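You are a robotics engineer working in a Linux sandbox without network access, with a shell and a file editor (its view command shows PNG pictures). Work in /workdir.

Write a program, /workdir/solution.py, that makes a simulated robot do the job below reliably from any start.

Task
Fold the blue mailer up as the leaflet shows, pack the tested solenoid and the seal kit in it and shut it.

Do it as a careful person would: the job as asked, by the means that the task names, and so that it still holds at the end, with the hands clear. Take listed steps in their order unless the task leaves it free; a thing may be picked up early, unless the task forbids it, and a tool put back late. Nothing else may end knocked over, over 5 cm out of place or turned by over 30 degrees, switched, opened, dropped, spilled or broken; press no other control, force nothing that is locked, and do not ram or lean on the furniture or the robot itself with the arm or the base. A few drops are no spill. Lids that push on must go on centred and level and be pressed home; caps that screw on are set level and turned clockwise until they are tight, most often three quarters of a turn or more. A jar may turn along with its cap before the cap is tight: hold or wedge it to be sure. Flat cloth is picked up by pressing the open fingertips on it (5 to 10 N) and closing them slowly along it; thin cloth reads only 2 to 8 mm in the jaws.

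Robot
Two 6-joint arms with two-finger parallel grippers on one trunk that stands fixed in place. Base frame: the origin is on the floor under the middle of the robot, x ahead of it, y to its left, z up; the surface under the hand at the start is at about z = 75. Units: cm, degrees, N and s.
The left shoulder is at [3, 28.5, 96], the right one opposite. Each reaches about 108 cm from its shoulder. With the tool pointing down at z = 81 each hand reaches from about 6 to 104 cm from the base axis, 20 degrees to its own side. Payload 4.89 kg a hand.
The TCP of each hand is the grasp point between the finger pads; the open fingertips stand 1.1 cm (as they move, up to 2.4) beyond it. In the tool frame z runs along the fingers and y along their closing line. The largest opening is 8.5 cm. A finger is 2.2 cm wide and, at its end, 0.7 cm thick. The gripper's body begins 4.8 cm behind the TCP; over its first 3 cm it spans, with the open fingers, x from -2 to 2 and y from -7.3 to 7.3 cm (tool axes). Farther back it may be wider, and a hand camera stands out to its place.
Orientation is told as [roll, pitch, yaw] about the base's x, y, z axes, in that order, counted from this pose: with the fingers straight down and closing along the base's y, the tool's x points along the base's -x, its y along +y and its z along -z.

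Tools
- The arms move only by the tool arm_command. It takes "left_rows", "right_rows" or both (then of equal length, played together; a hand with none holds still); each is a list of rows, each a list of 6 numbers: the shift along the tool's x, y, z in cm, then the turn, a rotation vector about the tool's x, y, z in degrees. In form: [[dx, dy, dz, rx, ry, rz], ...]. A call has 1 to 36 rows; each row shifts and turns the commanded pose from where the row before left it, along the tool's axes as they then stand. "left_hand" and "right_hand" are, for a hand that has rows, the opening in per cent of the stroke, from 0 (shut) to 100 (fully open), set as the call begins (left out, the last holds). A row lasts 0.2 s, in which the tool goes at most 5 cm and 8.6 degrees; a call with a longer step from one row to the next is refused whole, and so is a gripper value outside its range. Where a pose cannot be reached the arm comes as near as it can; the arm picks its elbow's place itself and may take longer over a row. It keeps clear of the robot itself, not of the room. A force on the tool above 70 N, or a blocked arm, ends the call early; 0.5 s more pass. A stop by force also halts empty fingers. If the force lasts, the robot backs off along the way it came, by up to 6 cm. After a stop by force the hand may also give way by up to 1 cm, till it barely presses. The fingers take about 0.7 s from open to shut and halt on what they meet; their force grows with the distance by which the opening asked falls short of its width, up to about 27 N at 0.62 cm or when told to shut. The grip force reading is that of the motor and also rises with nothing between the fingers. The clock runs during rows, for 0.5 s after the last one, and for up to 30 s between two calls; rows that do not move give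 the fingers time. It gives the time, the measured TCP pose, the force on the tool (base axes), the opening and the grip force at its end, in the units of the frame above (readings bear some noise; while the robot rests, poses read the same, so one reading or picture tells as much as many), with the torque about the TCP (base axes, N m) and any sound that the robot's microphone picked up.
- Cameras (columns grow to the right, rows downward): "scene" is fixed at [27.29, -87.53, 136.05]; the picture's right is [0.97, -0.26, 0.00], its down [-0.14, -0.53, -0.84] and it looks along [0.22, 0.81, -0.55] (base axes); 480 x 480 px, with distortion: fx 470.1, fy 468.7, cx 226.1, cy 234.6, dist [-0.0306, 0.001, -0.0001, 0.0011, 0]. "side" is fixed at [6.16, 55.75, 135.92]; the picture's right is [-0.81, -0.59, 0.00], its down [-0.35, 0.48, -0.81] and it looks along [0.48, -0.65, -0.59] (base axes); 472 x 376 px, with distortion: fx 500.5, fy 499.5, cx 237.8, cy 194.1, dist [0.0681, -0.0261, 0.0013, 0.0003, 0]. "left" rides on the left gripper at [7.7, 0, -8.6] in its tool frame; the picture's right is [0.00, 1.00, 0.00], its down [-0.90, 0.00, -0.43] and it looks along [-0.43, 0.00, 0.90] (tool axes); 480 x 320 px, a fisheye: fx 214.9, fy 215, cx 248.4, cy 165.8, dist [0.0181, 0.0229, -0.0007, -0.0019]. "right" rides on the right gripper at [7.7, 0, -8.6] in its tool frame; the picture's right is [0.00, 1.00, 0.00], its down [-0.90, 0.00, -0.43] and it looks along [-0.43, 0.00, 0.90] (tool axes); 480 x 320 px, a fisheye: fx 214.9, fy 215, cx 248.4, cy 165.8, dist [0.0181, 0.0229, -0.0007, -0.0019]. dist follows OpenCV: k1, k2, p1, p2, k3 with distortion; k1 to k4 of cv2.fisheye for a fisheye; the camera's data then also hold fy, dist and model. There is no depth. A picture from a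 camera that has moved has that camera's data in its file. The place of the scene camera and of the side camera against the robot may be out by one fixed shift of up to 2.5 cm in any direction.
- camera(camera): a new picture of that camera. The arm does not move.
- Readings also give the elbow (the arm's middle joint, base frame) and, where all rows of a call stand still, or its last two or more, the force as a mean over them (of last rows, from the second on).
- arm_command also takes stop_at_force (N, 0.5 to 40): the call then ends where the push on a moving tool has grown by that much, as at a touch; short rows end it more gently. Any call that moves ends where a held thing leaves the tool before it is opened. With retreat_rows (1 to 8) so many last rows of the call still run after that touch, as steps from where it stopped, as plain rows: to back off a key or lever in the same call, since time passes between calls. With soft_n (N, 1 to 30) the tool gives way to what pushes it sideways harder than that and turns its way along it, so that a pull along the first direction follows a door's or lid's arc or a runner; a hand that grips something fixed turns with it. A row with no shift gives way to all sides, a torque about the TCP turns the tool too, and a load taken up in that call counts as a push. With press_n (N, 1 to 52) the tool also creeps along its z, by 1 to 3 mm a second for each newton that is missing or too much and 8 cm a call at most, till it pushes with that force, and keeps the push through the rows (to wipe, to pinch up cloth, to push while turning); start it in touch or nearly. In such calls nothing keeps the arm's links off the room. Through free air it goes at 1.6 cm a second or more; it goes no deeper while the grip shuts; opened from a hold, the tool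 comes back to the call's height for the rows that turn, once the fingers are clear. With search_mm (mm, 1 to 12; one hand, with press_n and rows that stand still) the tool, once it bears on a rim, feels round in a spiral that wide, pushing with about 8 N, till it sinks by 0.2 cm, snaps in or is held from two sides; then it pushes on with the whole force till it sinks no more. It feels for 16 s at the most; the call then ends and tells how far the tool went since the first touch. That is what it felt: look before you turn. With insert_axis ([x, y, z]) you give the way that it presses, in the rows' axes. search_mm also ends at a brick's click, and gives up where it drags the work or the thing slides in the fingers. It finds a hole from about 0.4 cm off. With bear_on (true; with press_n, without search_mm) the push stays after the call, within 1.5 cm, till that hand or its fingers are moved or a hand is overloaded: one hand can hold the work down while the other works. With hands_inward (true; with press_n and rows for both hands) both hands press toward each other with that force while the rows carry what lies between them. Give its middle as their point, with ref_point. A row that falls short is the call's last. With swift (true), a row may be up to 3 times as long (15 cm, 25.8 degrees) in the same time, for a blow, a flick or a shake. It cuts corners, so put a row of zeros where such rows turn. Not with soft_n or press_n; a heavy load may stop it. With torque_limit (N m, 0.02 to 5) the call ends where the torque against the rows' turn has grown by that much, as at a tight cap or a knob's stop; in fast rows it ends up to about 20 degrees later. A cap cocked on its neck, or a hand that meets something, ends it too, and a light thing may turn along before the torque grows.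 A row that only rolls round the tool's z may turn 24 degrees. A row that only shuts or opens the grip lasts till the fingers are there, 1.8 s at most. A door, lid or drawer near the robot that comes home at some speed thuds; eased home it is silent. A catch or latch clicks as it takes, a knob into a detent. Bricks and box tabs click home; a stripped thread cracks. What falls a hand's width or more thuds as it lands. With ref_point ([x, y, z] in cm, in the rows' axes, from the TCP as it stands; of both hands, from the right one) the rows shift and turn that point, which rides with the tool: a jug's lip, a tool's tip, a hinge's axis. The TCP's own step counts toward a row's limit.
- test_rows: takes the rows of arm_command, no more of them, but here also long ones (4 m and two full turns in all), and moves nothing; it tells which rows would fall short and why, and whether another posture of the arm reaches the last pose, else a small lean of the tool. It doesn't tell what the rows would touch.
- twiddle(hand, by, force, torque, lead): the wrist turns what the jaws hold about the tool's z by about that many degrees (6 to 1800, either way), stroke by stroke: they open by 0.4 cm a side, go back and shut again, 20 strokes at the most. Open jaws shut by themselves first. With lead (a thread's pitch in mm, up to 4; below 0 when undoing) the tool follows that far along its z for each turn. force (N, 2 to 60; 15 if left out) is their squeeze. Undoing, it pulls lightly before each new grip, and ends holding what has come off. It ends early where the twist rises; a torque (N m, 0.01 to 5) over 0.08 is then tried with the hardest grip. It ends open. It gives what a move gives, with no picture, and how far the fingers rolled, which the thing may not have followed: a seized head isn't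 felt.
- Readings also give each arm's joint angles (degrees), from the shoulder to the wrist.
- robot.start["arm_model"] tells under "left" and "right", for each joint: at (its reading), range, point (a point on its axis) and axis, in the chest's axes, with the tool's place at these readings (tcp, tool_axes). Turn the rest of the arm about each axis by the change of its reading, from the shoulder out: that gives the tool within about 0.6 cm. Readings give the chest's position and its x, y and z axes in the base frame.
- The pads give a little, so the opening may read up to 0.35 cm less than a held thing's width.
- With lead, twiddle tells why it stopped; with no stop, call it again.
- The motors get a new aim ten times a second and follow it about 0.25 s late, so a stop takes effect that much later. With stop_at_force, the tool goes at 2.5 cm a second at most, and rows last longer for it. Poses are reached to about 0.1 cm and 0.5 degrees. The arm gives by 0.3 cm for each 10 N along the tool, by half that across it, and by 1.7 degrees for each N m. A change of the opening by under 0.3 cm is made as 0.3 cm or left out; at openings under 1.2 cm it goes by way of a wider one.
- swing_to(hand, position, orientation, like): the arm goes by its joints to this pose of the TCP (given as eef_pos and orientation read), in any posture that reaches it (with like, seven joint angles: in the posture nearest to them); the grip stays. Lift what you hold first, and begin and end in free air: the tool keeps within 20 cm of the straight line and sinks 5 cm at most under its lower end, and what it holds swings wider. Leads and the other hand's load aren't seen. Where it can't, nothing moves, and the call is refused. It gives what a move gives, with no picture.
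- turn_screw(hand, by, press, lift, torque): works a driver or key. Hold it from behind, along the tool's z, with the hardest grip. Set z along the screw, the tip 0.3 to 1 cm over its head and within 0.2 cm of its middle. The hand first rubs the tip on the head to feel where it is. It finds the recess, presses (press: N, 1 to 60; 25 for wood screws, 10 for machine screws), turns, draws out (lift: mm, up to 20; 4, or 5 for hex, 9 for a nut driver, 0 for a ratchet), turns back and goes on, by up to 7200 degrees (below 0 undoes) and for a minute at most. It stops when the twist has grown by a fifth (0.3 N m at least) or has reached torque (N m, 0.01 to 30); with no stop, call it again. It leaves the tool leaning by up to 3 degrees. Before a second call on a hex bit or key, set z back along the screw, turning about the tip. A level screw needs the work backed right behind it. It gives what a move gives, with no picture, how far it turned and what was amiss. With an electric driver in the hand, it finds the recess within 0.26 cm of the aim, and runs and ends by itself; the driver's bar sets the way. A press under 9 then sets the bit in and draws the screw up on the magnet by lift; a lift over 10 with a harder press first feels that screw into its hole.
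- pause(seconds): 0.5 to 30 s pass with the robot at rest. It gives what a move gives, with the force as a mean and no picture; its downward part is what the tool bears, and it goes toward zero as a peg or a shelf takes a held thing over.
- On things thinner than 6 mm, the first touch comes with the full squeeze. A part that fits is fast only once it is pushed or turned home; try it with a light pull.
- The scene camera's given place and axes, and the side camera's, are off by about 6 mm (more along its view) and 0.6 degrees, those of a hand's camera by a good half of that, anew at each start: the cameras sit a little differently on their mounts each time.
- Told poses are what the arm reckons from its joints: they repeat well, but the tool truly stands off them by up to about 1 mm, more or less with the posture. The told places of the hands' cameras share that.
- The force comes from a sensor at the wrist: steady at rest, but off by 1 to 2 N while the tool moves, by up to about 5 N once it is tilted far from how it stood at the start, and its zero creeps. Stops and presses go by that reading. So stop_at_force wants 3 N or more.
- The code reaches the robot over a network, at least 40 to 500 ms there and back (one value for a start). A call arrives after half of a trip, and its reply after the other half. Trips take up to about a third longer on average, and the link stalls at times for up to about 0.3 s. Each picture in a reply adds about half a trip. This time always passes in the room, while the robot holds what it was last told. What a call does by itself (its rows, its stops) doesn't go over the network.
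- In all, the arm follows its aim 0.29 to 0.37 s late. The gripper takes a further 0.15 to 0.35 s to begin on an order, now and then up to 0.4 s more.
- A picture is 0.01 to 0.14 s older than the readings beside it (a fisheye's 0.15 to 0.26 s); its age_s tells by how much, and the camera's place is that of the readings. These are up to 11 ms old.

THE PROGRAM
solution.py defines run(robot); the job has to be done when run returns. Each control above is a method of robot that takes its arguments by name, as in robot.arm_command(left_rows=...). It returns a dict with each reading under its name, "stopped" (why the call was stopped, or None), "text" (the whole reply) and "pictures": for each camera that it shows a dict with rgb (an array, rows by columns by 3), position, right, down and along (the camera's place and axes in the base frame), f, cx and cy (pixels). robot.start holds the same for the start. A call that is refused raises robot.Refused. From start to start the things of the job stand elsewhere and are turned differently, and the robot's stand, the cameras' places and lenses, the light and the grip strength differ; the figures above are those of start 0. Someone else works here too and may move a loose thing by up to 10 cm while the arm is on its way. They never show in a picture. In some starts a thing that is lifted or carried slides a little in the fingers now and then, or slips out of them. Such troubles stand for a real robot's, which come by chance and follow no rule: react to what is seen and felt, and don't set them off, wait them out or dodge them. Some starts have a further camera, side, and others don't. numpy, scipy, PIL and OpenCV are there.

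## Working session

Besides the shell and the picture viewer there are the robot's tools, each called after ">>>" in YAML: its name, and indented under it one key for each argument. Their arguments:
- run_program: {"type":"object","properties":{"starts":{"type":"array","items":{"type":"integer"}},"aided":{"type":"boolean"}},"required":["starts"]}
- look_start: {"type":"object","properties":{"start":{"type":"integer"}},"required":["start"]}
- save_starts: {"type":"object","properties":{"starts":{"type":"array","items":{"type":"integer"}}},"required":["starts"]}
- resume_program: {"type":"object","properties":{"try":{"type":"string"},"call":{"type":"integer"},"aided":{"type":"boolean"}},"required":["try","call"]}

Start 0 reads:
t: 0.0
left_eef_pos: [61.1, 16.09, 102.29]
left_orientation: [0.0, 0.0, 0.1]
left_wrist_force: [0.0, 0.0, 0.0]
left_moment: [0.0, 0.0, 0.0]
left_grip_width: 8.52
left_finger_force: 0.0
left_joint angles: [12.4, 15.8, 0.0, 89.6, 105.4, 90.0, 12.5]
left_elbow: [17.2, 38.8, 136.91]
right_eef_pos: [62.96, -47.78, 105.59]
right_orientation: [0.0, 0.0, 0.0]
right_wrist_force: [0.0, 0.0, 0.0]
right_moment: [0.0, 0.0, 0.0]
right_grip_width: 8.52
right_finger_force: 0.0
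right_joint angles: [-19.3, 9.9, 0.0, 92.0, 101.9, 90.0, -19.3]
right_elbow: [13.11, -43.8, 137.88]
chest position: [-0.01, -0.01, 96.01]
chest axes: [[1.0, 0.0, 0.0], [0.0, 1.0, 0.0], [0.0, 0.0, 1.0]]
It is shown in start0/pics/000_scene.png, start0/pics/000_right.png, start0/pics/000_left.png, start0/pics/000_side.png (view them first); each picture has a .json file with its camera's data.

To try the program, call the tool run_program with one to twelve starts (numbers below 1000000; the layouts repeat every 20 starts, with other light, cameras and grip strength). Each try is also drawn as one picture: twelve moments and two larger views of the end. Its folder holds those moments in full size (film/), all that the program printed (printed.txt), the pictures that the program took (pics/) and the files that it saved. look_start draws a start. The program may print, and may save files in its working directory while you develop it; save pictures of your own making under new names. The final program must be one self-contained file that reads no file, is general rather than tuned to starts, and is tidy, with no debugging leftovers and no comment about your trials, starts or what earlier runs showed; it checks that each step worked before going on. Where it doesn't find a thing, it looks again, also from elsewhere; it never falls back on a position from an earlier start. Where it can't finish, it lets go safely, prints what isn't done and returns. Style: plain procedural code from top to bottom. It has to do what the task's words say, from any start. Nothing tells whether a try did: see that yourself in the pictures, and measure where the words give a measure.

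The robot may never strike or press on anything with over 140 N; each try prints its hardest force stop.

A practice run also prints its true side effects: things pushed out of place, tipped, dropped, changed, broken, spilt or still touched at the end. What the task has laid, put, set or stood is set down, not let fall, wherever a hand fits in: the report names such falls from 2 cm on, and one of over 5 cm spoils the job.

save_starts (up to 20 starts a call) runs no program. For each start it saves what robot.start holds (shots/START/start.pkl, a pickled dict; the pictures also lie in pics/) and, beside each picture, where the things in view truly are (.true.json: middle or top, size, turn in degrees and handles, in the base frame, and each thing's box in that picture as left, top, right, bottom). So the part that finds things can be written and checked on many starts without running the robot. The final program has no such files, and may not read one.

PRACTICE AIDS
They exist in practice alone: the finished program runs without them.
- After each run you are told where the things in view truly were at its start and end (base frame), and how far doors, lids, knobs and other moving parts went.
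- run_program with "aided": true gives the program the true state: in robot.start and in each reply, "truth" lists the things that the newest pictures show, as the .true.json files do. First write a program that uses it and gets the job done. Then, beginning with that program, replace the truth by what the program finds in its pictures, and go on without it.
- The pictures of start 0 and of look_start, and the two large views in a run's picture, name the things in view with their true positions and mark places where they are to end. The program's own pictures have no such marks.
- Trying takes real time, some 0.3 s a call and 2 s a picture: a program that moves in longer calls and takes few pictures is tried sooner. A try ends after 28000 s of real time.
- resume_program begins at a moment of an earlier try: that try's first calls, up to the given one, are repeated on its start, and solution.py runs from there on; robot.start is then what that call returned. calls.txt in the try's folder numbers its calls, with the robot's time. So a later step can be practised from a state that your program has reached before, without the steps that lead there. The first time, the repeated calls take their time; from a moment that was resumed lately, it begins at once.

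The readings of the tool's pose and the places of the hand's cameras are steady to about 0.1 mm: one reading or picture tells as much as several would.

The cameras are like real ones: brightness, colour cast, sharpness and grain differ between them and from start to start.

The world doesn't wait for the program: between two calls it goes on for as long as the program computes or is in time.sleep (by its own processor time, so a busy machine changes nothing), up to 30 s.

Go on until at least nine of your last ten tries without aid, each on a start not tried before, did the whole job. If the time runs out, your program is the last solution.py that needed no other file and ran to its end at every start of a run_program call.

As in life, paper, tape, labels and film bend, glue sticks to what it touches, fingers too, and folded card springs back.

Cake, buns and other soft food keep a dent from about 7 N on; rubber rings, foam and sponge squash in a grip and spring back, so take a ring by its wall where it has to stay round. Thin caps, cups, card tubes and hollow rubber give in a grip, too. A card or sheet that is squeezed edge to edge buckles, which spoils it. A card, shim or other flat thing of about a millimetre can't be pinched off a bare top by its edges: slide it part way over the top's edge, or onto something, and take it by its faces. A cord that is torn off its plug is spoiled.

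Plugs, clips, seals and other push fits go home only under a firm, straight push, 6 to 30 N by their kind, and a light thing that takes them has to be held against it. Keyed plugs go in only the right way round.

```bash
cd /workdir; ls -laR . | head -60; nproc; free -g; python3 -V; python3 -c "import cv2, numpy, scipy; print(cv2.__version__, numpy.__version__, scipy.__version__)"
```

```text
.:
total 16
drwxr-xr-x  4 agent agent 4096 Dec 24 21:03 .
drwxr-xr-x 22 root  root  4096 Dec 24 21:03 ..
drwxr-xr-x  2 agent agent 4096 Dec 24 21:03 pics
drwxr-xr-x  3 agent agent 4096 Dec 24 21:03 start0

./pics:
total 8
drwxr-xr-x 2 agent agent 4096 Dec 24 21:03 .
drwxr-xr-x 4 agent agent 4096 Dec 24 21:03 ..

./start0:
total 12
drwxr-xr-x 3 agent agent 4096 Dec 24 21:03 .
drwxr-xr-x 4 agent agent 4096 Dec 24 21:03 ..
drwxr-xr-x 2 agent agent 4096 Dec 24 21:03 pics

./start0/pics:
total 1080
drwxr-xr-x 2 agent agent   4096 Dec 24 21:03 .
drwxr-xr-x 3 agent agent   4096 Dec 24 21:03 ..
-rw-r--r-- 1 agent agent    270 Jan  1  1970 000_left.json
-rw-r--r-- 1 agent agent 227740 Jan  1  1970 000_left.png
-rw-r--r-- 1 agent agent    273 Jan  1  1970 000_right.json
-rw-r--r-- 1 agent agent 219298 Jan  1  1970 000_right.png
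-rw-r--r-- 1 agent agent    275 Jan  1  1970 000_scene.json
-rw-r--r-- 1 agent agent 323173 Jan  1  1970 000_scene.png
-rw-r--r-- 1 agent agent    273 Jan  1  1970 000_side.json
-rw-r--r-- 1 agent agent 306578 Jan  1  1970 000_side.png
2
               total        used        free      shared  buff/cache   available
Mem:               3           0           3           0           0           3
Swap:              0           0           0
Python 3.13.15
4.12.0 2.3.5 1.16.1
```

View /workdir/start0/pics/000_scene.png

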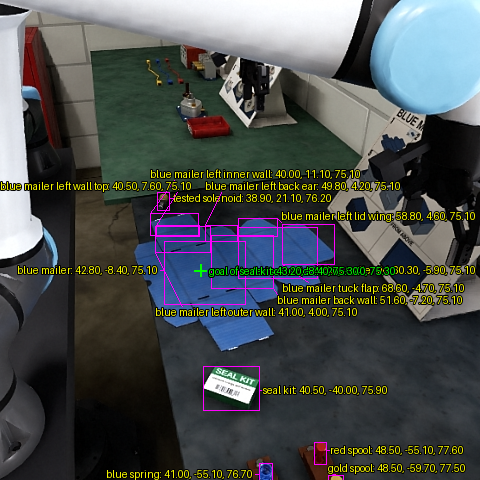

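View /workdir/start0/pics/000_right.png

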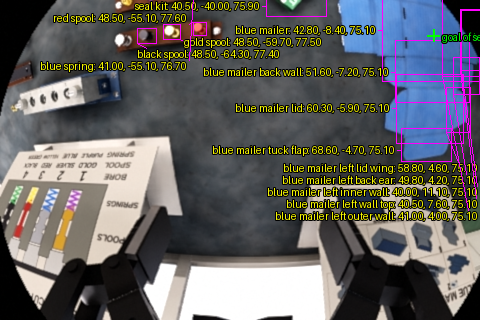

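View /workdir/start0/pics/000_left.png

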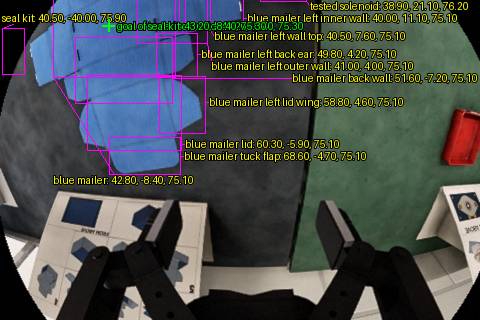

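View /workdir/start0/pics/000_side.png

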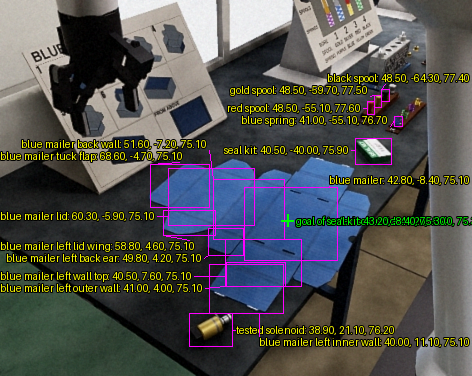

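>>> save_starts:
  starts: [0,1,2,3,4,5,6,7,8,9,10,11,12,13,14,15,16,17,18,19]

```text
shots/0: start.pkl, pics/000_scene.true.json, pics/000_right.true.json, pics/000_left.true.json, pics/000_side.true.json
shots/1: start.pkl, pics/000_scene.true.json, pics/000_right.true.json, pics/000_left.true.json, pics/000_side.true.json
shots/2: start.pkl, pics/000_scene.true.json, pics/000_right.true.json, pics/000_left.true.json, pics/000_side.true.json
shots/3: start.pkl, pics/000_scene.true.json, pics/000_right.true.json, pics/000_left.true.json, pics/000_side.true.json
shots/4: start.pkl, pics/000_scene.true.json, pics/000_right.true.json, pics/000_left.true.json, pics/000_side.true.json
shots/5: start.pkl, pics/000_scene.true.json, pics/000_right.true.json, pics/000_left.true.json, pics/000_side.true.json
shots/6: start.pkl, pics/000_scene.true.json, pics/000_right.true.json, pics/000_left.true.json, pics/000_side.true.json
shots/7: start.pkl, pics/000_scene.true.json, pics/000_right.true.json, pics/000_left.true.json, pics/000_side.true.json
shots/8: start.pkl, pics/000_scene.true.json, pics/000_right.true.json, pics/000_left.true.json, pics/000_side.true.json
shots/9: start.pkl, pics/000_scene.true.json, pics/000_right.true.json, pics/000_left.true.json, pics/000_side.true.json
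shots/10: start.pkl, pics/000_scene.true.json, pics/000_right.true.json, pics/000_left.true.json, pics/000_side.true.json
shots/11: start.pkl, pics/000_scene.true.json, pics/000_right.true.json, pics/000_left.true.json, pics/000_side.true.json
shots/12: start.pkl, pics/000_scene.true.json, pics/000_right.true.json, pics/000_left.true.json, pics/000_side.true.json
shots/13: start.pkl, pics/000_scene.true.json, pics/000_right.true.json, pics/000_left.true.json, pics/000_side.true.json
shots/14: start.pkl, pics/000_scene.true.json, pics/000_right.true.json, pics/000_left.true.json, pics/000_side.true.json
shots/15: start.pkl, pics/000_scene.true.json, pics/000_right.true.json, pics/000_left.true.json, pics/000_side.true.json
shots/16: start.pkl, pics/000_scene.true.json, pics/000_right.true.json, pics/000_left.true.json, pics/000_side.true.json
shots/17: start.pkl, pics/000_scene.true.json, pics/000_right.true.json, pics/000_left.true.json, pics/000_side.true.json
shots/18: start.pkl, pics/000_scene.true.json, pics/000_right.true.json, pics/000_left.true.json, pics/000_side.true.json
shots/19: start.pkl, pics/000_scene.true.json, pics/000_right.true.json, pics/000_left.true.json, pics/000_side.true.json
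```

```bash
cd /workdir; cat start0/pics/*.json; ls -R shots | head -40
```

```text
{"position": [53.45, 16.14, 110.9], "right": [-0.0009, 1.0, -0.0004], "down": [0.9021, 0.0011, 0.4315], "along": [0.4315, 0.0001, -0.9021], "f": 214.9, "cx": 248.4, "cy": 165.8, "fy": 215.0, "dist": [0.0181, 0.0229, -0.0007, -0.0019], "model": "fisheye", "age_s": 0.189}{"position": [55.24, -47.65, 114.19], "right": [-0.0002, 1.0, -0.0002], "down": [0.9022, 0.0003, 0.4312], "along": [0.4312, -0.0001, -0.9022], "f": 214.9, "cx": 248.4, "cy": 165.8, "fy": 215.0, "dist": [0.0181, 0.0229, -0.0007, -0.0019], "model": "fisheye", "age_s": 0.173}{"position": [27.29, -87.53, 136.05], "right": [0.9663, -0.2575, 0.0], "down": [-0.1415, -0.5311, -0.8354], "along": [0.2151, 0.8072, -0.5496], "f": 470.1, "cx": 226.1, "cy": 234.6, "fy": 468.7, "dist": [-0.0306, 0.001, -0.0001, 0.0011, 0], "model": "radial", "age_s": 0.109}{"position": [6.16, 55.75, 135.92], "right": [-0.8062, -0.5917, 0.0], "down": [-0.3503, 0.4772, -0.806], "along": [0.4769, -0.6497, -0.5919], "f": 500.5, "cx": 237.8, "cy": 194.1, "fy": 499.5, "dist": [0.0681, -0.0261, 0.0013, 0.0003, 0], "model": "radial", "age_s": 0.106}shots:
0
1
10
11
12
13
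14
15
16
17
18
19
2
3
4
5
6
7
8
9

shots/0:
pics
start.pkl

shots/0/pics:
000_left.json
000_left.png
000_left.true.json
000_right.json
000_right.png
000_right.true.json
000_scene.json
000_scene.png
000_scene.true.json
000_side.json
000_side.png
000_side.true.json
```

```bash
cd /workdir; python3 -c "
import json
d=json.load(open('shots/0/pics/000_scene.true.json'))
print(type(d))
for k in (d if isinstance(d,list) else d.items()): print(k)
import pickle
s=pickle.load(open('shots/0/start.pkl','rb'))
for k,v in s.items():
    if k!='pictures': print(k, v)
print(s['pictures'].keys(), {k:(v if k!='rgb' else v.shape) for k,v in s['pictures']['left'].items()})
"
```

```text
<class 'dict'>
('time_s', 0.0)
('things', [{'name': 'blue mailer', 'centre': [42.8, -8.4, 75.1], 'size': [18.6, 11.3, 0.3], 'yaw': -82.0, 'tilt': 0, 'foot_top_z': [75.0, 75.3], 'box': [164, 241, 245, 304]}, {'name': 'tested solenoid', 'centre': [38.9, 21.1, 76.2], 'size': [2.4, 6.6, 2.4], 'yaw': 161.0, 'tilt': 0, 'foot_top_z': [75.0, 77.4], 'box': [157, 192, 169, 210]}, {'name': 'blue mailer inside', 'top': [43.2, -8.4, 75.3], 'size': [14.2, 8.6], 'yaw': -82.0}, {'name': 'seal kit', 'centre': [40.5, -40.0, 75.9], 'size': [7.5, 4.8, 1.8], 'yaw': -38.0, 'tilt': 0, 'foot_top_z': [75.0, 76.8], 'box': [203, 366, 259, 410]}, {'name': 'blue mailer left lid wing', 'centre': [58.8, 4.6, 75.1], 'handles': [[59.5, 7.1, 75.1]], 'moves': 'turns', 'axis': [0.99, 0.14, 0.0], 'pivot': [58.9, 2.2, 75.1], 'now': 0.0, 'shut_open': [90.0, 0.0], 'box': [238, 218, 277, 236]}, {'name': 'blue mailer left back ear', 'centre': [49.8, 4.2, 75.1], 'handles': [[49.2, 6.1, 75.1]], 'moves': 'turns', 'axis': [0.99, 0.14, 0.0], 'pivot': [50.4, 1.7, 75.1], 'now': 0.0, 'shut_open': [90.0, 0.0], 'box': [205, 225, 237, 241]}, {'name': 'red spool',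 'centre': [48.5, -55.1, 77.6], 'size': [1.3, 1.3, 4.5], 'yaw': -90.0, 'tilt': 0, 'foot_top_z': [75.4, 79.9], 'box': [314, 442, 326, 464]}, {'name': 'gold spool', 'centre': [48.5, -59.7, 77.5], 'size': [1.4, 1.4, 4.3], 'yaw': -90.0, 'tilt': 0, 'foot_top_z': [75.4, 79.7], 'box': [328, 475, 343, 491]}, {'name': 'blue mailer left inner wall', 'centre': [40.0, 11.1, 75.1], 'handles': [[39.6, 13.5, 75.1]], 'moves': 'turns', 'axis': [0.99, 0.14, 0.0], 'pivot': [40.5, 7.9, 75.1], 'now': 0.0, 'shut_open': [90.0, 0.0], 'box': [150, 213, 198, 235]}, {'name': 'blue mailer lid', 'centre': [60.3, -5.9, 75.1], 'moves': 'turns', 'axis': [0.14, -0.99, 0.0], 'pivot': [54.8, -6.7, 75.1], 'now': -0.0, 'shut_open': [90.0, 0.0], 'box': [238, 227, 317, 278]}, {'name': 'blue mailer tuck flap', 'centre': [68.6, -4.7, 75.1], 'handles': [[70.7, -4.4, 75.1]], 'moves': 'turns', 'axis': [0.14, -0.99, 0.0], 'pivot': [65.7, -5.1, 75.1], 'now': -0.0, 'shut_open': [90.0, 0.0], 'box': [282, 224, 334, 264]}, {'name': 'blue mailer left wall top', 'centre': [40.5, 7.6, 75.1], 'moves': 'turns', 'axis': [0.99, 0.14, 0.0], 'pivot': [40.5, 7.2, 75.1], 'now': 0.0, 'shut_open': [90.0, 0.0], 'box': [156, 225, 199, 236]}, {'name': 'black spool', 'centre': [48.5, -64.3, 77.4], 'size': [1.6, 1.6, 4.1], 'yaw': -90.0, 'tilt': 0, 'foot_top_z': [75.4, 79.5]}, {'name': 'blue mailer left outer wall', 'centre': [41.0, 4.0, 75.1], 'moves': 'turns', 'axis': [0.99, 0.14, 0.0], 'pivot': [41.5, 0.8, 75.1], 'now': -0.0, 'shut_open': [90.0, 0.0], 'box': [155, 226, 210, 252]}, {'name': 'blue mailer back wall', 'centre': [51.6, -7.2, 75.1], 'moves': 'turns', 'axis': [0.14, -0.99, 0.0], 'pivot': [48.4, -7.6, 75.1], 'now': -0.0, 'shut_open': [90.0, 0.0], 'box': [211, 235, 273, 288]}, {'name': 'blue spring', 'centre': [41.0, -55.1, 76.7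], 'size': [1.7, 1.7, 2.6], 'yaw': -90.0, 'tilt': 0, 'foot_top_z': [75.4, 78.0], 'box': [259, 463, 272, 484]}])
stopped None
text t: 0.0
left_eef_pos: [61.1, 16.09, 102.29]
left_orientation: [0.0, 0.0, 0.1]
left_wrist_force: [0.0, 0.0, 0.0]
left_moment: [0.0, 0.0, 0.0]
left_grip_width: 8.52
left_finger_force: 0.0
left_joint angles: [12.4, 15.8, 0.0, 89.6, 105.4, 90.0, 12.5]
left_elbow: [17.2, 38.8, 136.91]
right_eef_pos: [62.96, -47.78, 105.59]
right_orientation: [0.0, 0.0, 0.0]
right_wrist_force: [0.0, 0.0, 0.0]
right_moment: [0.0, 0.0, 0.0]
right_grip_width: 8.52
right_finger_force: 0.0
right_joint angles: [-19.3, 9.9, 0.0, 92.0, 101.9, 90.0, -19.3]
right_elbow: [13.11, -43.8, 137.88]
chest position: [-0.01, -0.01, 96.01]
chest axes: [[1.0, 0.0, 0.0], [0.0, 1.0, 0.0], [0.0, 0.0, 1.0]]
t 0.0
left_eef_pos [61.1, 16.09, 102.29]
left_orientation [0.0, 0.0, 0.1]
left_wrist_force [0.0, 0.0, 0.0]
left_moment [0.0, 0.0, 0.0]
left_grip_width 8.52
left_finger_force 0.0
left_joint angles [12.4, 15.8, 0.0, 89.6, 105.4, 90.0, 12.5]
left_elbow [17.2, 38.8, 136.91]
right_eef_pos [62.96, -47.78, 105.59]
right_orientation [0.0, 0.0, 0.0]
right_wrist_force [0.0, 0.0, 0.0]
right_moment [0.0, 0.0, 0.0]
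right_grip_width 8.52
right_finger_force 0.0
right_joint angles [-19.3, 9.9, 0.0, 92.0, 101.9, 90.0, -19.3]
right_elbow [13.11, -43.8, 137.88]
chest position [-0.01, -0.01, 96.01]
chest axes [[1.0, 0.0, 0.0], [0.0, 1.0, 0.0], [0.0, 0.0, 1.0]]
arm_model {'left': {'at': [12.45, 15.82, 0.0, 89.55, 105.38, 89.97, 12.5], 'range': [[-170.0, 170.0], [-95.0, 112.0], [0.0, 0.0], [2.0, 164.0], [-66.0, 273.0], [-170.0, 170.0], [-175.0, 175.0]], 'point': [[6.0, 42.0, 0.0], [3.03, 28.52, 0.0], [3.03, 28.52, 0.0], [17.16, 38.82, 40.89], [54.07, 30.67, 30.5], [51.33, 18.27, 30.5], [61.1, 16.11, 20.5]], 'axis': [[0.0, 0.0, -1.0], [0.2156, 0.9765, 0.0], [0.0, 0.0, 0.0], [0.2156, 0.9765, 0.0], [-0.2156, -0.9765, 0.0], [0.9765, -0.2156, 0.0002], [-0.0001, 0.0005, 1.0]], 'slides': [False, False, False, False, False, False, False], 'tcp': [61.1, 16.1, 6.3], 'tool_axes': [[-1.0, -0.0009, -0.0001], [-0.0009, 1.0, -0.0005], [0.0001, -0.0005, -1.0]]}, 'right': {'at': [-19.32, 9.89, 0.0, 92.01, 101.9, 89.99, -19.32], 'range': [[-170.0, 170.0], [-95.0, 112.0], [0.0, 0.0], [2.0, 164.0], [-66.0, 273.0], [-170.0, 170.0], [-175.0, 175.0]], 'point': [[6.0, -42.0, 0.0], [10.57, -28.98, 0.0], [10.57, -28.98, 0.0], [13.12, -43.75, 41.87], [49.32, -56.44, 33.78], [53.52, -44.46, 33.78], [62.96, -47.76, 23.78]], 'axis': [[0.0, 0.0, 1.0], [0.3308, 0.9437, 0.0], [0.0, 0.0, 0.0], [0.3308, 0.9437, 0.0], [-0.3308, -0.9437, 0.0], [-0.9437, 0.3308, 0.0002], [-0.0001, 0.0002, -1.0]], 'slides': [False, False, False, False, False, False, False], 'tcp': [62.95, -47.76, 9.58], 'tool_axes': [[-1.0, -0.0001, 0.0001], [-0.0001, 1.0, 0.0002], [-0.0001, 0.0002, -1.0]]}}
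dict_keys(['scene', 'right', 'left', 'side']) {'position': array([ 53.45,  16.14, 110.9 ]), 'right': array([-9.e-04,  1.e+00, -4.e-04]), 'down': array([0.9021, 0.0011, 0.4315]), 'along': array([ 4.315e-01,  1.000e-04, -9.021e-01]), 'f': 214.9, 'cx': 248.4, 'cy': 165.8, 'fy': 215.0, 'dist': array([ 0.0181,  0.0229, -0.0007, -0.0019]), 'model': 'fisheye', 'age_s': 0.189, 'rgb': (320, 480, 3)}
```

```bash
cd /workdir; mkdir -p v; python3 -c "
import cv2, numpy as np, os
ims=[cv2.imread(f'shots/{i}/pics/000_scene.png') for i in range(20)]
print([i.shape for i in ims])
print([os.path.exists(f'shots/{i}/pics/000_side.png') for i in range(20)])
def tile(ims,n,w,h):
    ims=[cv2.resize(i,(w,h),interpolation=cv2.INTER_AREA) for i in ims]
    while len(ims)%n: ims.append(ims[0]*0)
    return np.vstack([np.hstack(ims[i:i+n]) for i in range(0,len(ims),n)])
cv2.imwrite('v/scenes.png',tile(ims,5,400,400))
ims=[cv2.imread(f'shots/{i}/pics/000_left.png') for i in range(20)]
cv2.imwrite('v/lefts.png',tile(ims,4,480,320))
im=cv2.imread('shots/0/pics/000_side.png'); cv2.imwrite('v/side0.png',cv2.resize(im,None,fx=3,fy=3,interpolation=cv2.INTER_CUBIC))
"
```

```text
[(480, 480, 3), (480, 480, 3), (480, 480, 3), (480, 480, 3), (480, 480, 3), (480, 480, 3), (480, 480, 3), (480, 480, 3), (480, 480, 3), (480, 480, 3), (480, 480, 3), (480, 480, 3), (480, 480, 3), (480, 480, 3), (480, 480, 3), (480, 480, 3), (480, 480, 3), (480, 480, 3), (480, 480, 3), (480, 480, 3)]
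[True, True, True, True, True, True, True, True, True, True, True, True, True, True, True, True, True, True, True, True]
```

View /workdir/v/scenes.png

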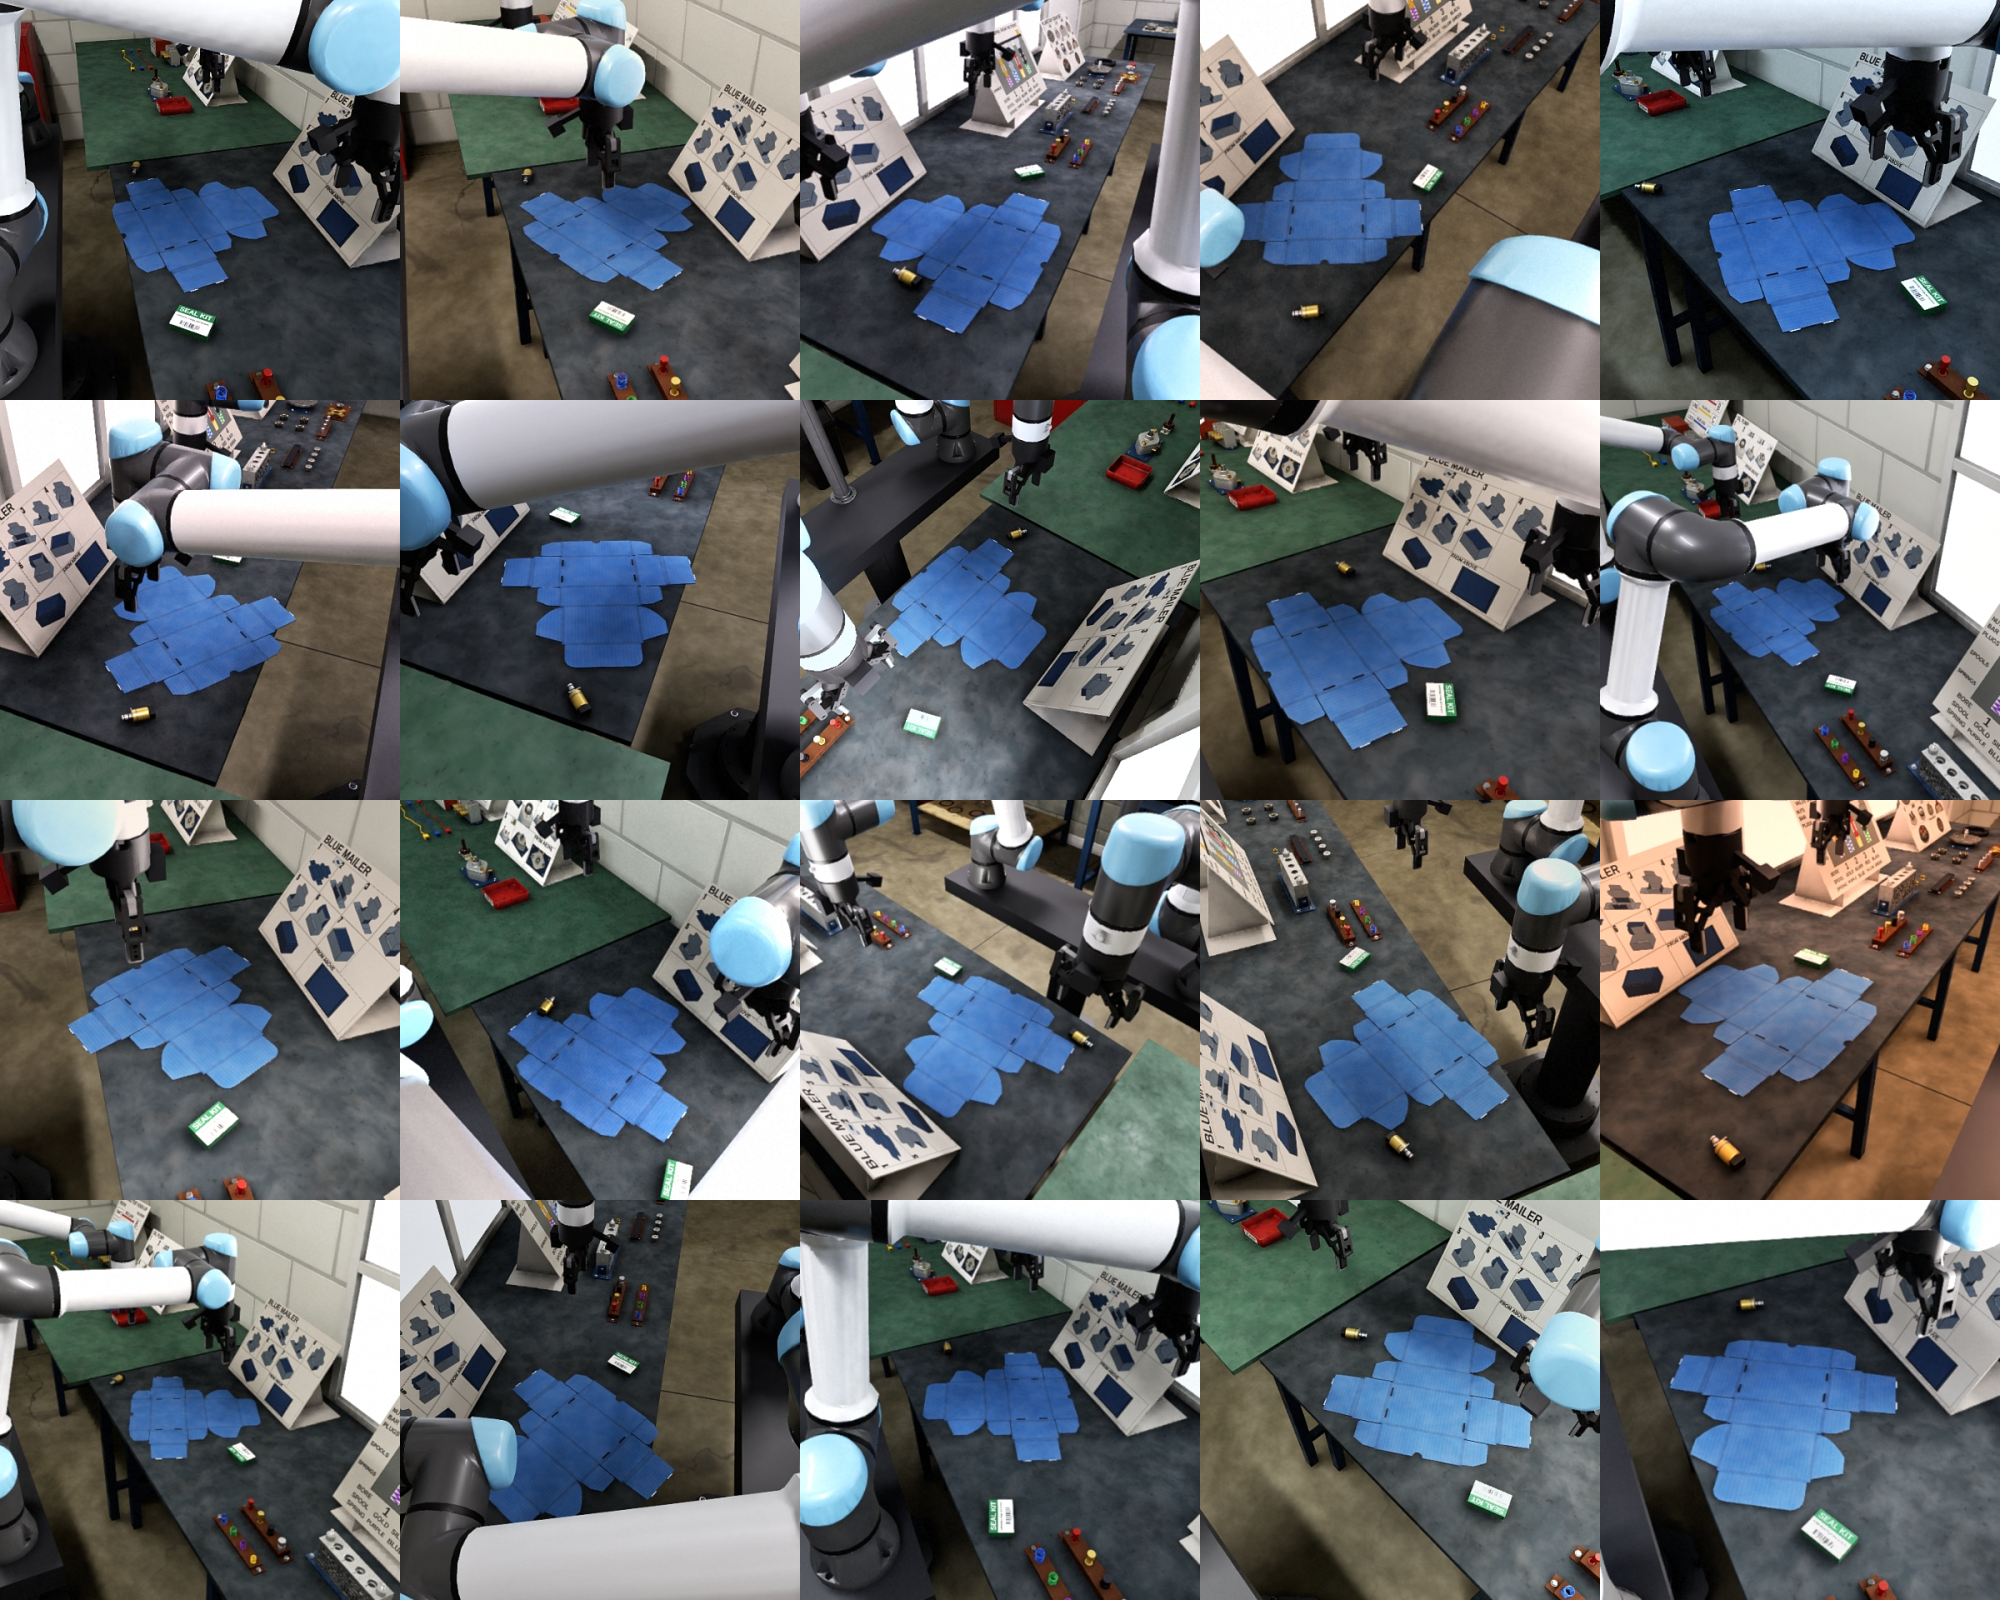

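View /workdir/v/side0.png

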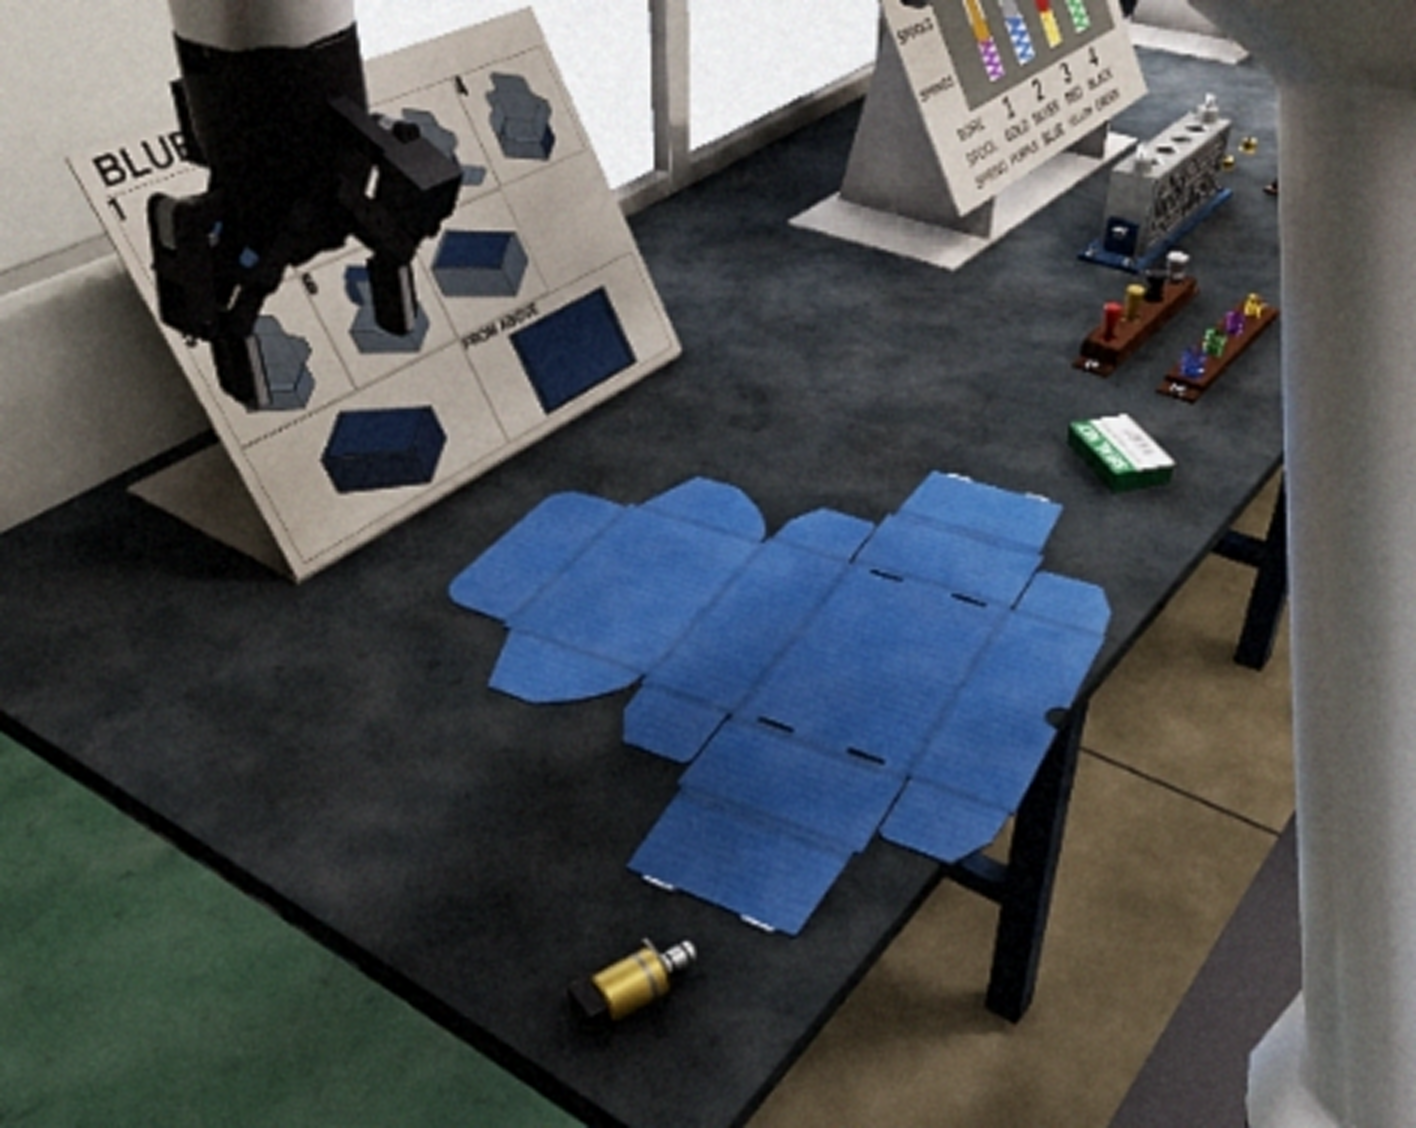

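```bash
cd /workdir; python3 -c "
import json,glob,pickle
for i in range(20):
    T={}
    for f in glob.glob(f'shots/{i}/pics/*.true.json'):
        for t in json.load(open(f))['things']: T[t['name']]=t
    s=pickle.load(open(f'shots/{i}/start.pkl','rb'))
    print(i,[ (T[n]['centre'],T[n]['size'],T[n]['yaw']) if n in T else None for n in ['blue mailer','tested solenoid','seal kit']], T['blue mailer inside']['size'], T['blue mailer lid']['centre'])
    print('    ',s['left_eef_pos'],s['right_eef_pos'],s['chest position'],[n for n in T if not n.startswith('blue mailer')])
"
```

```text
0 [([42.8, -8.4, 75.1], [18.6, 11.3, 0.3], -82.0), ([38.9, 21.1, 76.2], [2.4, 6.6, 2.4], 161.0), ([40.5, -40.0, 75.9], [7.5, 4.8, 1.8], -38.0)] [14.2, 8.6] [60.3, -5.9, 75.1]
     [61.1, 16.09, 102.29] [62.96, -47.78, 105.59] [-0.01, -0.01, 96.01] ['tested solenoid', 'seal kit', 'red spool', 'gold spool', 'black spool', 'blue spring']Traceback (most recent call last):
  File "<string>", line 8, in <module>
    print(i,[ (T[n]['centre'],T[n]['size'],T[n]['yaw']) if n in T else None for n in ['blue mailer','tested solenoid','seal kit']], T['blue mailer inside']['size'], T['blue mailer lid']['centre'])
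                                                                                                                                                                     ~^^^^^^^^^^^^^^^^^^^
KeyError: 'blue mailer lid'
```

```bash
cd /workdir; python3 -c "
import json,glob,pickle
for i in range(20):
    T={}
    for f in glob.glob(f'shots/{i}/pics/*.true.json'):
        for t in json.load(open(f))['things']: T[t['name']]=t
    s=pickle.load(open(f'shots/{i}/start.pkl','rb'))
    print(i,[ (T[n]['centre'],T[n]['size'],T[n]['yaw']) if n in T else None for n in ['blue mailer','tested solenoid','seal kit']], T['blue mailer inside']['size'])
    print('    ',s['left_eef_pos'],s['right_eef_pos'],s['chest position'],[n.replace('blue mailer','') for n in T if  n.startswith('blue mailer')])
"
```

```text
0 [([42.8, -8.4, 75.1], [18.6, 11.3, 0.3], -82.0), ([38.9, 21.1, 76.2], [2.4, 6.6, 2.4], 161.0), ([40.5, -40.0, 75.9], [7.5, 4.8, 1.8], -38.0)] [14.2, 8.6]
     [61.1, 16.09, 102.29] [62.96, -47.78, 105.59] [-0.01, -0.01, 96.01] ['', ' inside', ' left lid wing', ' left back ear', ' left inner wall', ' lid', ' tuck flap', ' left wall top', ' left outer wall', ' back wall']
1 [([59.9, 8.7, 75.1], [18.6, 11.3, 0.3], -64.0), ([50.1, 40.1, 76.2], [2.4, 6.6, 2.4], 160.0), ([54.6, -19.8, 75.9], [7.5, 4.8, 1.8], 130.0)] [14.2, 8.6]
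     [50.01, 38.36, 107.93] [55.15, -10.17, 103.32] [0.01, 0.0, 95.99] ['', ' inside', ' right front ear', ' right wall top', ' right outer wall', ' right inner wall', ' front wall', ' left inner wall', ' right back ear', ' left wall top', ' left outer wall', ' left back ear']
2 [([42.0, 6.9, 75.1], [18.6, 11.3, 0.3], -91.0), ([53.3, 23.4, 76.2], [2.4, 6.6, 2.4], -97.0), ([46.3, -26.9, 75.9], [7.5, 4.8, 1.8], 48.0)] [14.2, 8.6]
     [58.65, 36.36, 99.37] [62.75, -28.13, 98.26] [0.02, -0.01, 96.01] ['', ' inside', ' left inner wall', ' left lid wing', ' left back ear', ' left wall top', ' right lid wing', ' left outer wall', ' right inner wall', ' right back ear']
3 [([65.9, 3.9, 75.1], [18.6, 11.3, 0.3], -140.0), ([52.8, 23.9, 76.2], [2.4, 6.6, 2.4], -43.0), ([53.2, -21.0, 75.9], [7.5, 4.8, 1.8], 94.0)] [14.2, 8.6]
     [63.17, 33.07, 98.88] [69.61, -24.77, 101.58] [0.0, -0.01, 96.01] ['', ' inside', ' right lid wing', ' left front ear', ' tuck flap', ' right back ear', ' lid', ' front wall', ' left wall top', ' left inner wall', ' left outer wall']
4 [([63.1, 1.3, 75.1], [18.6, 11.3, 0.3], -111.0), ([51.1, 36.8, 76.2], [2.4, 6.6, 2.4], 39.0), ([74.8, -27.4, 75.9], [7.5, 4.8, 1.8], -106.0)] [14.2, 8.6]
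     [62.62, 28.52, 101.53] [64.28, -26.9, 106.32] [0.0, 0.01, 95.99] ['', ' inside', ' left inner wall', ' left wall top', ' left front ear', ' left outer wall', ' right inner wall', ' right back ear', ' right wall top', ' left back ear', ' right lid wing']
5 [([55.3, 3.8, 75.1], [18.6, 11.3, 0.3], -128.0), ([60.0, 29.4, 76.2], [2.4, 6.6, 2.4], -53.0), ([60.3, -28.2, 75.9], [7.5, 4.8, 1.8], -178.0)] [14.2, 8.6]
     [60.75, 23.08, 103.19] [68.78, -19.43, 99.69] [-0.02, -0.0, 96.0] ['', ' inside', ' right lid wing', ' tuck flap', ' lid', ' left front ear', ' left inner wall', ' left wall top', ' right back ear', ' left outer wall', ' back wall', ' left lid wing', ' left back ear', ' front wall']
6 [([56.8, 2.4, 75.1], [18.6, 11.3, 0.3], 23.0), ([47.4, 38.1, 76.2], [2.4, 6.6, 2.4], -131.0), ([73.4, -15.5, 75.9], [7.5, 4.8, 1.8], 167.0)] [14.2, 8.6]
     [65.98, 44.4, 102.37] [63.8, -25.39, 100.27] [0.01, -0.01, 95.98] ['', ' inside', ' front wall', ' left front ear', ' right lid wing', ' right front ear', ' tuck flap']
7 [([44.4, -5.0, 75.1], [18.6, 11.3, 0.3], -93.0), ([46.8, 24.2, 76.2], [2.4, 6.6, 2.4], -30.0), ([63.7, -37.6, 75.9], [7.5, 4.8, 1.8], -158.0)] [14.2, 8.6]
     [54.25, 14.17, 104.57] [61.52, -40.46, 107.94] [0.0, 0.01, 96.0] ['', ' inside', ' left back ear', ' left inner wall', ' left wall top', ' left outer wall', ' left lid wing', ' left front ear', ' back wall', ' lid']
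8 [([43.7, -3.7, 75.1], [18.6, 11.3, 0.3], -97.0), ([63.5, 21.4, 76.2], [2.4, 6.6, 2.4], 4.0), ([53.6, -26.7, 75.9], [7.5, 4.8, 1.8], -128.0)] [14.2, 8.6]
     [70.05, 21.32, 100.56] [65.19, -37.1, 98.65] [0.01, -0.0, 96.0] ['', ' inside', ' left lid wing', ' right lid wing', ' left back ear', ' right back ear', ' left inner wall']
9 [([52.1, 13.4, 75.1], [18.6, 11.3, 0.3], -81.0), ([64.6, 39.6, 76.2], [2.4, 6.6, 2.4], -103.0), ([57.9, -23.3, 75.9], [7.5, 4.8, 1.8], 131.0)] [14.2, 8.6]
     [53.32, 38.69, 98.91] [61.89, -9.64, 104.0] [0.0, -0.0, 96.0] ['', ' inside', ' left inner wall', ' left wall top', ' left outer wall', ' left back ear', ' right inner wall', ' left lid wing', ' left front ear', ' right wall top', ' right back ear', ' right outer wall', ' right lid wing', ' back wall']
10 [([64.1, 8.3, 75.1], [18.6, 11.3, 0.3], -157.0), ([62.1, 34.4, 76.2], [2.4, 6.6, 2.4], 96.0), ([63.5, -27.5, 75.9], [7.5, 4.8, 1.8], 26.0)] [14.2, 8.6]
     [60.74, 31.43, 108.0] [54.14, -14.36, 109.17] [0.01, 0.0, 96.0] ['', ' inside', ' right lid wing', ' right back ear', ' front wall', ' left front ear', ' right wall top', ' right inner wall', ' lid', ' right outer wall', ' back wall', ' tuck flap', ' right front ear', ' left outer wall']
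11 [([41.7, 7.2, 75.1], [18.6, 11.3, 0.3], -72.0), ([42.5, 29.4, 76.2], [2.4, 6.6, 2.4], -61.0), ([40.3, -23.7, 75.9], [7.5, 4.8, 1.8], 39.0)] [14.2, 8.6]
     [58.09, 37.72, 108.96] [52.9, -18.51, 108.16] [0.01, -0.01, 96.01] ['', ' inside', ' right inner wall', ' right wall top', ' right outer wall', ' left lid wing', ' right back ear', ' right front ear', ' left back ear', ' right lid wing', ' tuck flap']
12 [([53.0, 2.7, 75.1], [18.6, 11.3, 0.3], -81.0), ([42.3, 24.8, 76.2], [2.4, 6.6, 2.4], -1.0), ([47.6, -20.3, 75.9], [7.5, 4.8, 1.8], 96.0)] [14.2, 8.6]
     [58.47, 28.18, 107.72] [70.15, -24.67, 101.41] [-0.01, 0.0, 95.99] ['', ' inside', ' right inner wall', ' right wall top', ' right back ear', ' right lid wing', ' right outer wall', ' left inner wall', ' left wall top', ' left back ear', ' left outer wall', ' left lid wing']
13 [([59.3, 7.0, 75.1], [18.6, 11.3, 0.3], -75.0), ([75.2, 30.2, 76.2], [2.4, 6.6, 2.4], 21.0), ([64.9, -25.6, 75.9], [7.5, 4.8, 1.8], 33.0)] [14.2, 8.6]
     [54.89, 31.06, 105.73] [52.15, -20.62, 108.45] [0.01, -0.01, 96.02] ['', ' inside', ' left inner wall', ' left wall top', ' left outer wall', ' left back ear', ' left front ear', ' right front ear', ' right inner wall', ' left lid wing', ' right wall top']
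14 [([53.2, -4.6, 75.1], [18.6, 11.3, 0.3], -94.0), ([44.4, 29.2, 76.2], [2.4, 6.6, 2.4], -102.0), ([63.7, -27.4, 75.9], [7.5, 4.8, 1.8], 180.0)] [14.2, 8.6]
     [53.78, 15.78, 103.63] [66.29, -39.07, 98.41] [0.01, 0.02, 96.01] ['', ' inside', ' left inner wall', ' left wall top', ' left outer wall', ' left front ear', ' right inner wall', ' left back ear']
15 [([63.0, -4.9, 75.1], [18.6, 11.3, 0.3], -113.0), ([54.5, 20.7, 76.2], [2.4, 6.6, 2.4], 121.0), ([73.2, -34.0, 75.9], [7.5, 4.8, 1.8], 95.0)] [14.2, 8.6]
     [59.03, 18.73, 100.89] [66.66, -29.3, 108.45] [0.01, 0.01, 96.01] ['', ' inside', ' left front ear', ' left inner wall', ' left wall top', ' left outer wall', ' front wall', ' left back ear', ' right back ear', ' right lid wing', ' right inner wall', ' right wall top', ' right outer wall', ' back wall']
16 [([52.5, 1.9, 75.1], [18.6, 11.3, 0.3], -31.0), ([47.0, 35.4, 76.2], [2.4, 6.6, 2.4], -128.0), ([47.2, -20.0, 75.9], [7.5, 4.8, 1.8], 156.0)] [14.2, 8.6]
     [68.11, 40.54, 98.69] [60.02, -21.29, 101.93] [0.0, 0.01, 95.99] ['', ' inside', ' right front ear', ' tuck flap', ' right inner wall', ' right wall top', ' right outer wall', ' front wall', ' left lid wing', ' lid', ' right back ear']
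17 [([56.6, -12.9, 75.1], [18.6, 11.3, 0.3], 68.0), ([43.9, 19.9, 76.2], [2.4, 6.6, 2.4], -11.0), ([33.1, -44.6, 75.9], [7.5, 4.8, 1.8], 66.0)] [14.2, 8.6]
     [64.34, 6.33, 100.72] [64.05, -43.86, 105.71] [-0.01, 0.02, 96.0] ['', ' inside', ' right inner wall', ' right wall top', ' right outer wall', ' right front ear', ' right back ear', ' right lid wing', ' front wall', ' back wall', ' left front ear', ' left inner wall']
18 [([65.7, 8.3, 75.1], [18.6, 11.3, 0.3], -55.0), ([68.0, 36.2, 76.2], [2.4, 6.6, 2.4], -145.0), ([59.3, -15.0, 75.9], [7.5, 4.8, 1.8], 112.0)] [14.2, 8.6]
     [66.46, 40.7, 98.63] [64.27, -15.14, 104.05] [0.0, 0.02, 96.01] ['', ' inside', ' left lid wing', ' left back ear', ' right front ear', ' left inner wall', ' left wall top', ' right inner wall', ' right wall top', ' right outer wall', ' left outer wall', ' front wall']
19 [([49.1, -4.4, 75.1], [18.6, 11.3, 0.3], 146.0), ([52.2, 22.4, 76.2], [2.4, 6.6, 2.4], -106.0), ([41.4, -38.7, 75.9], [7.5, 4.8, 1.8], -67.0)] [14.2, 8.6]
     [61.36, 21.48, 109.25] [56.97, -26.9, 106.95] [0.01, -0.0, 96.01] ['', ' inside', ' left lid wing', ' left back ear', ' left inner wall', ' left wall top', ' left outer wall', ' lid', ' back wall', ' tuck flap', ' front wall', ' right front ear', ' left front ear']
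```

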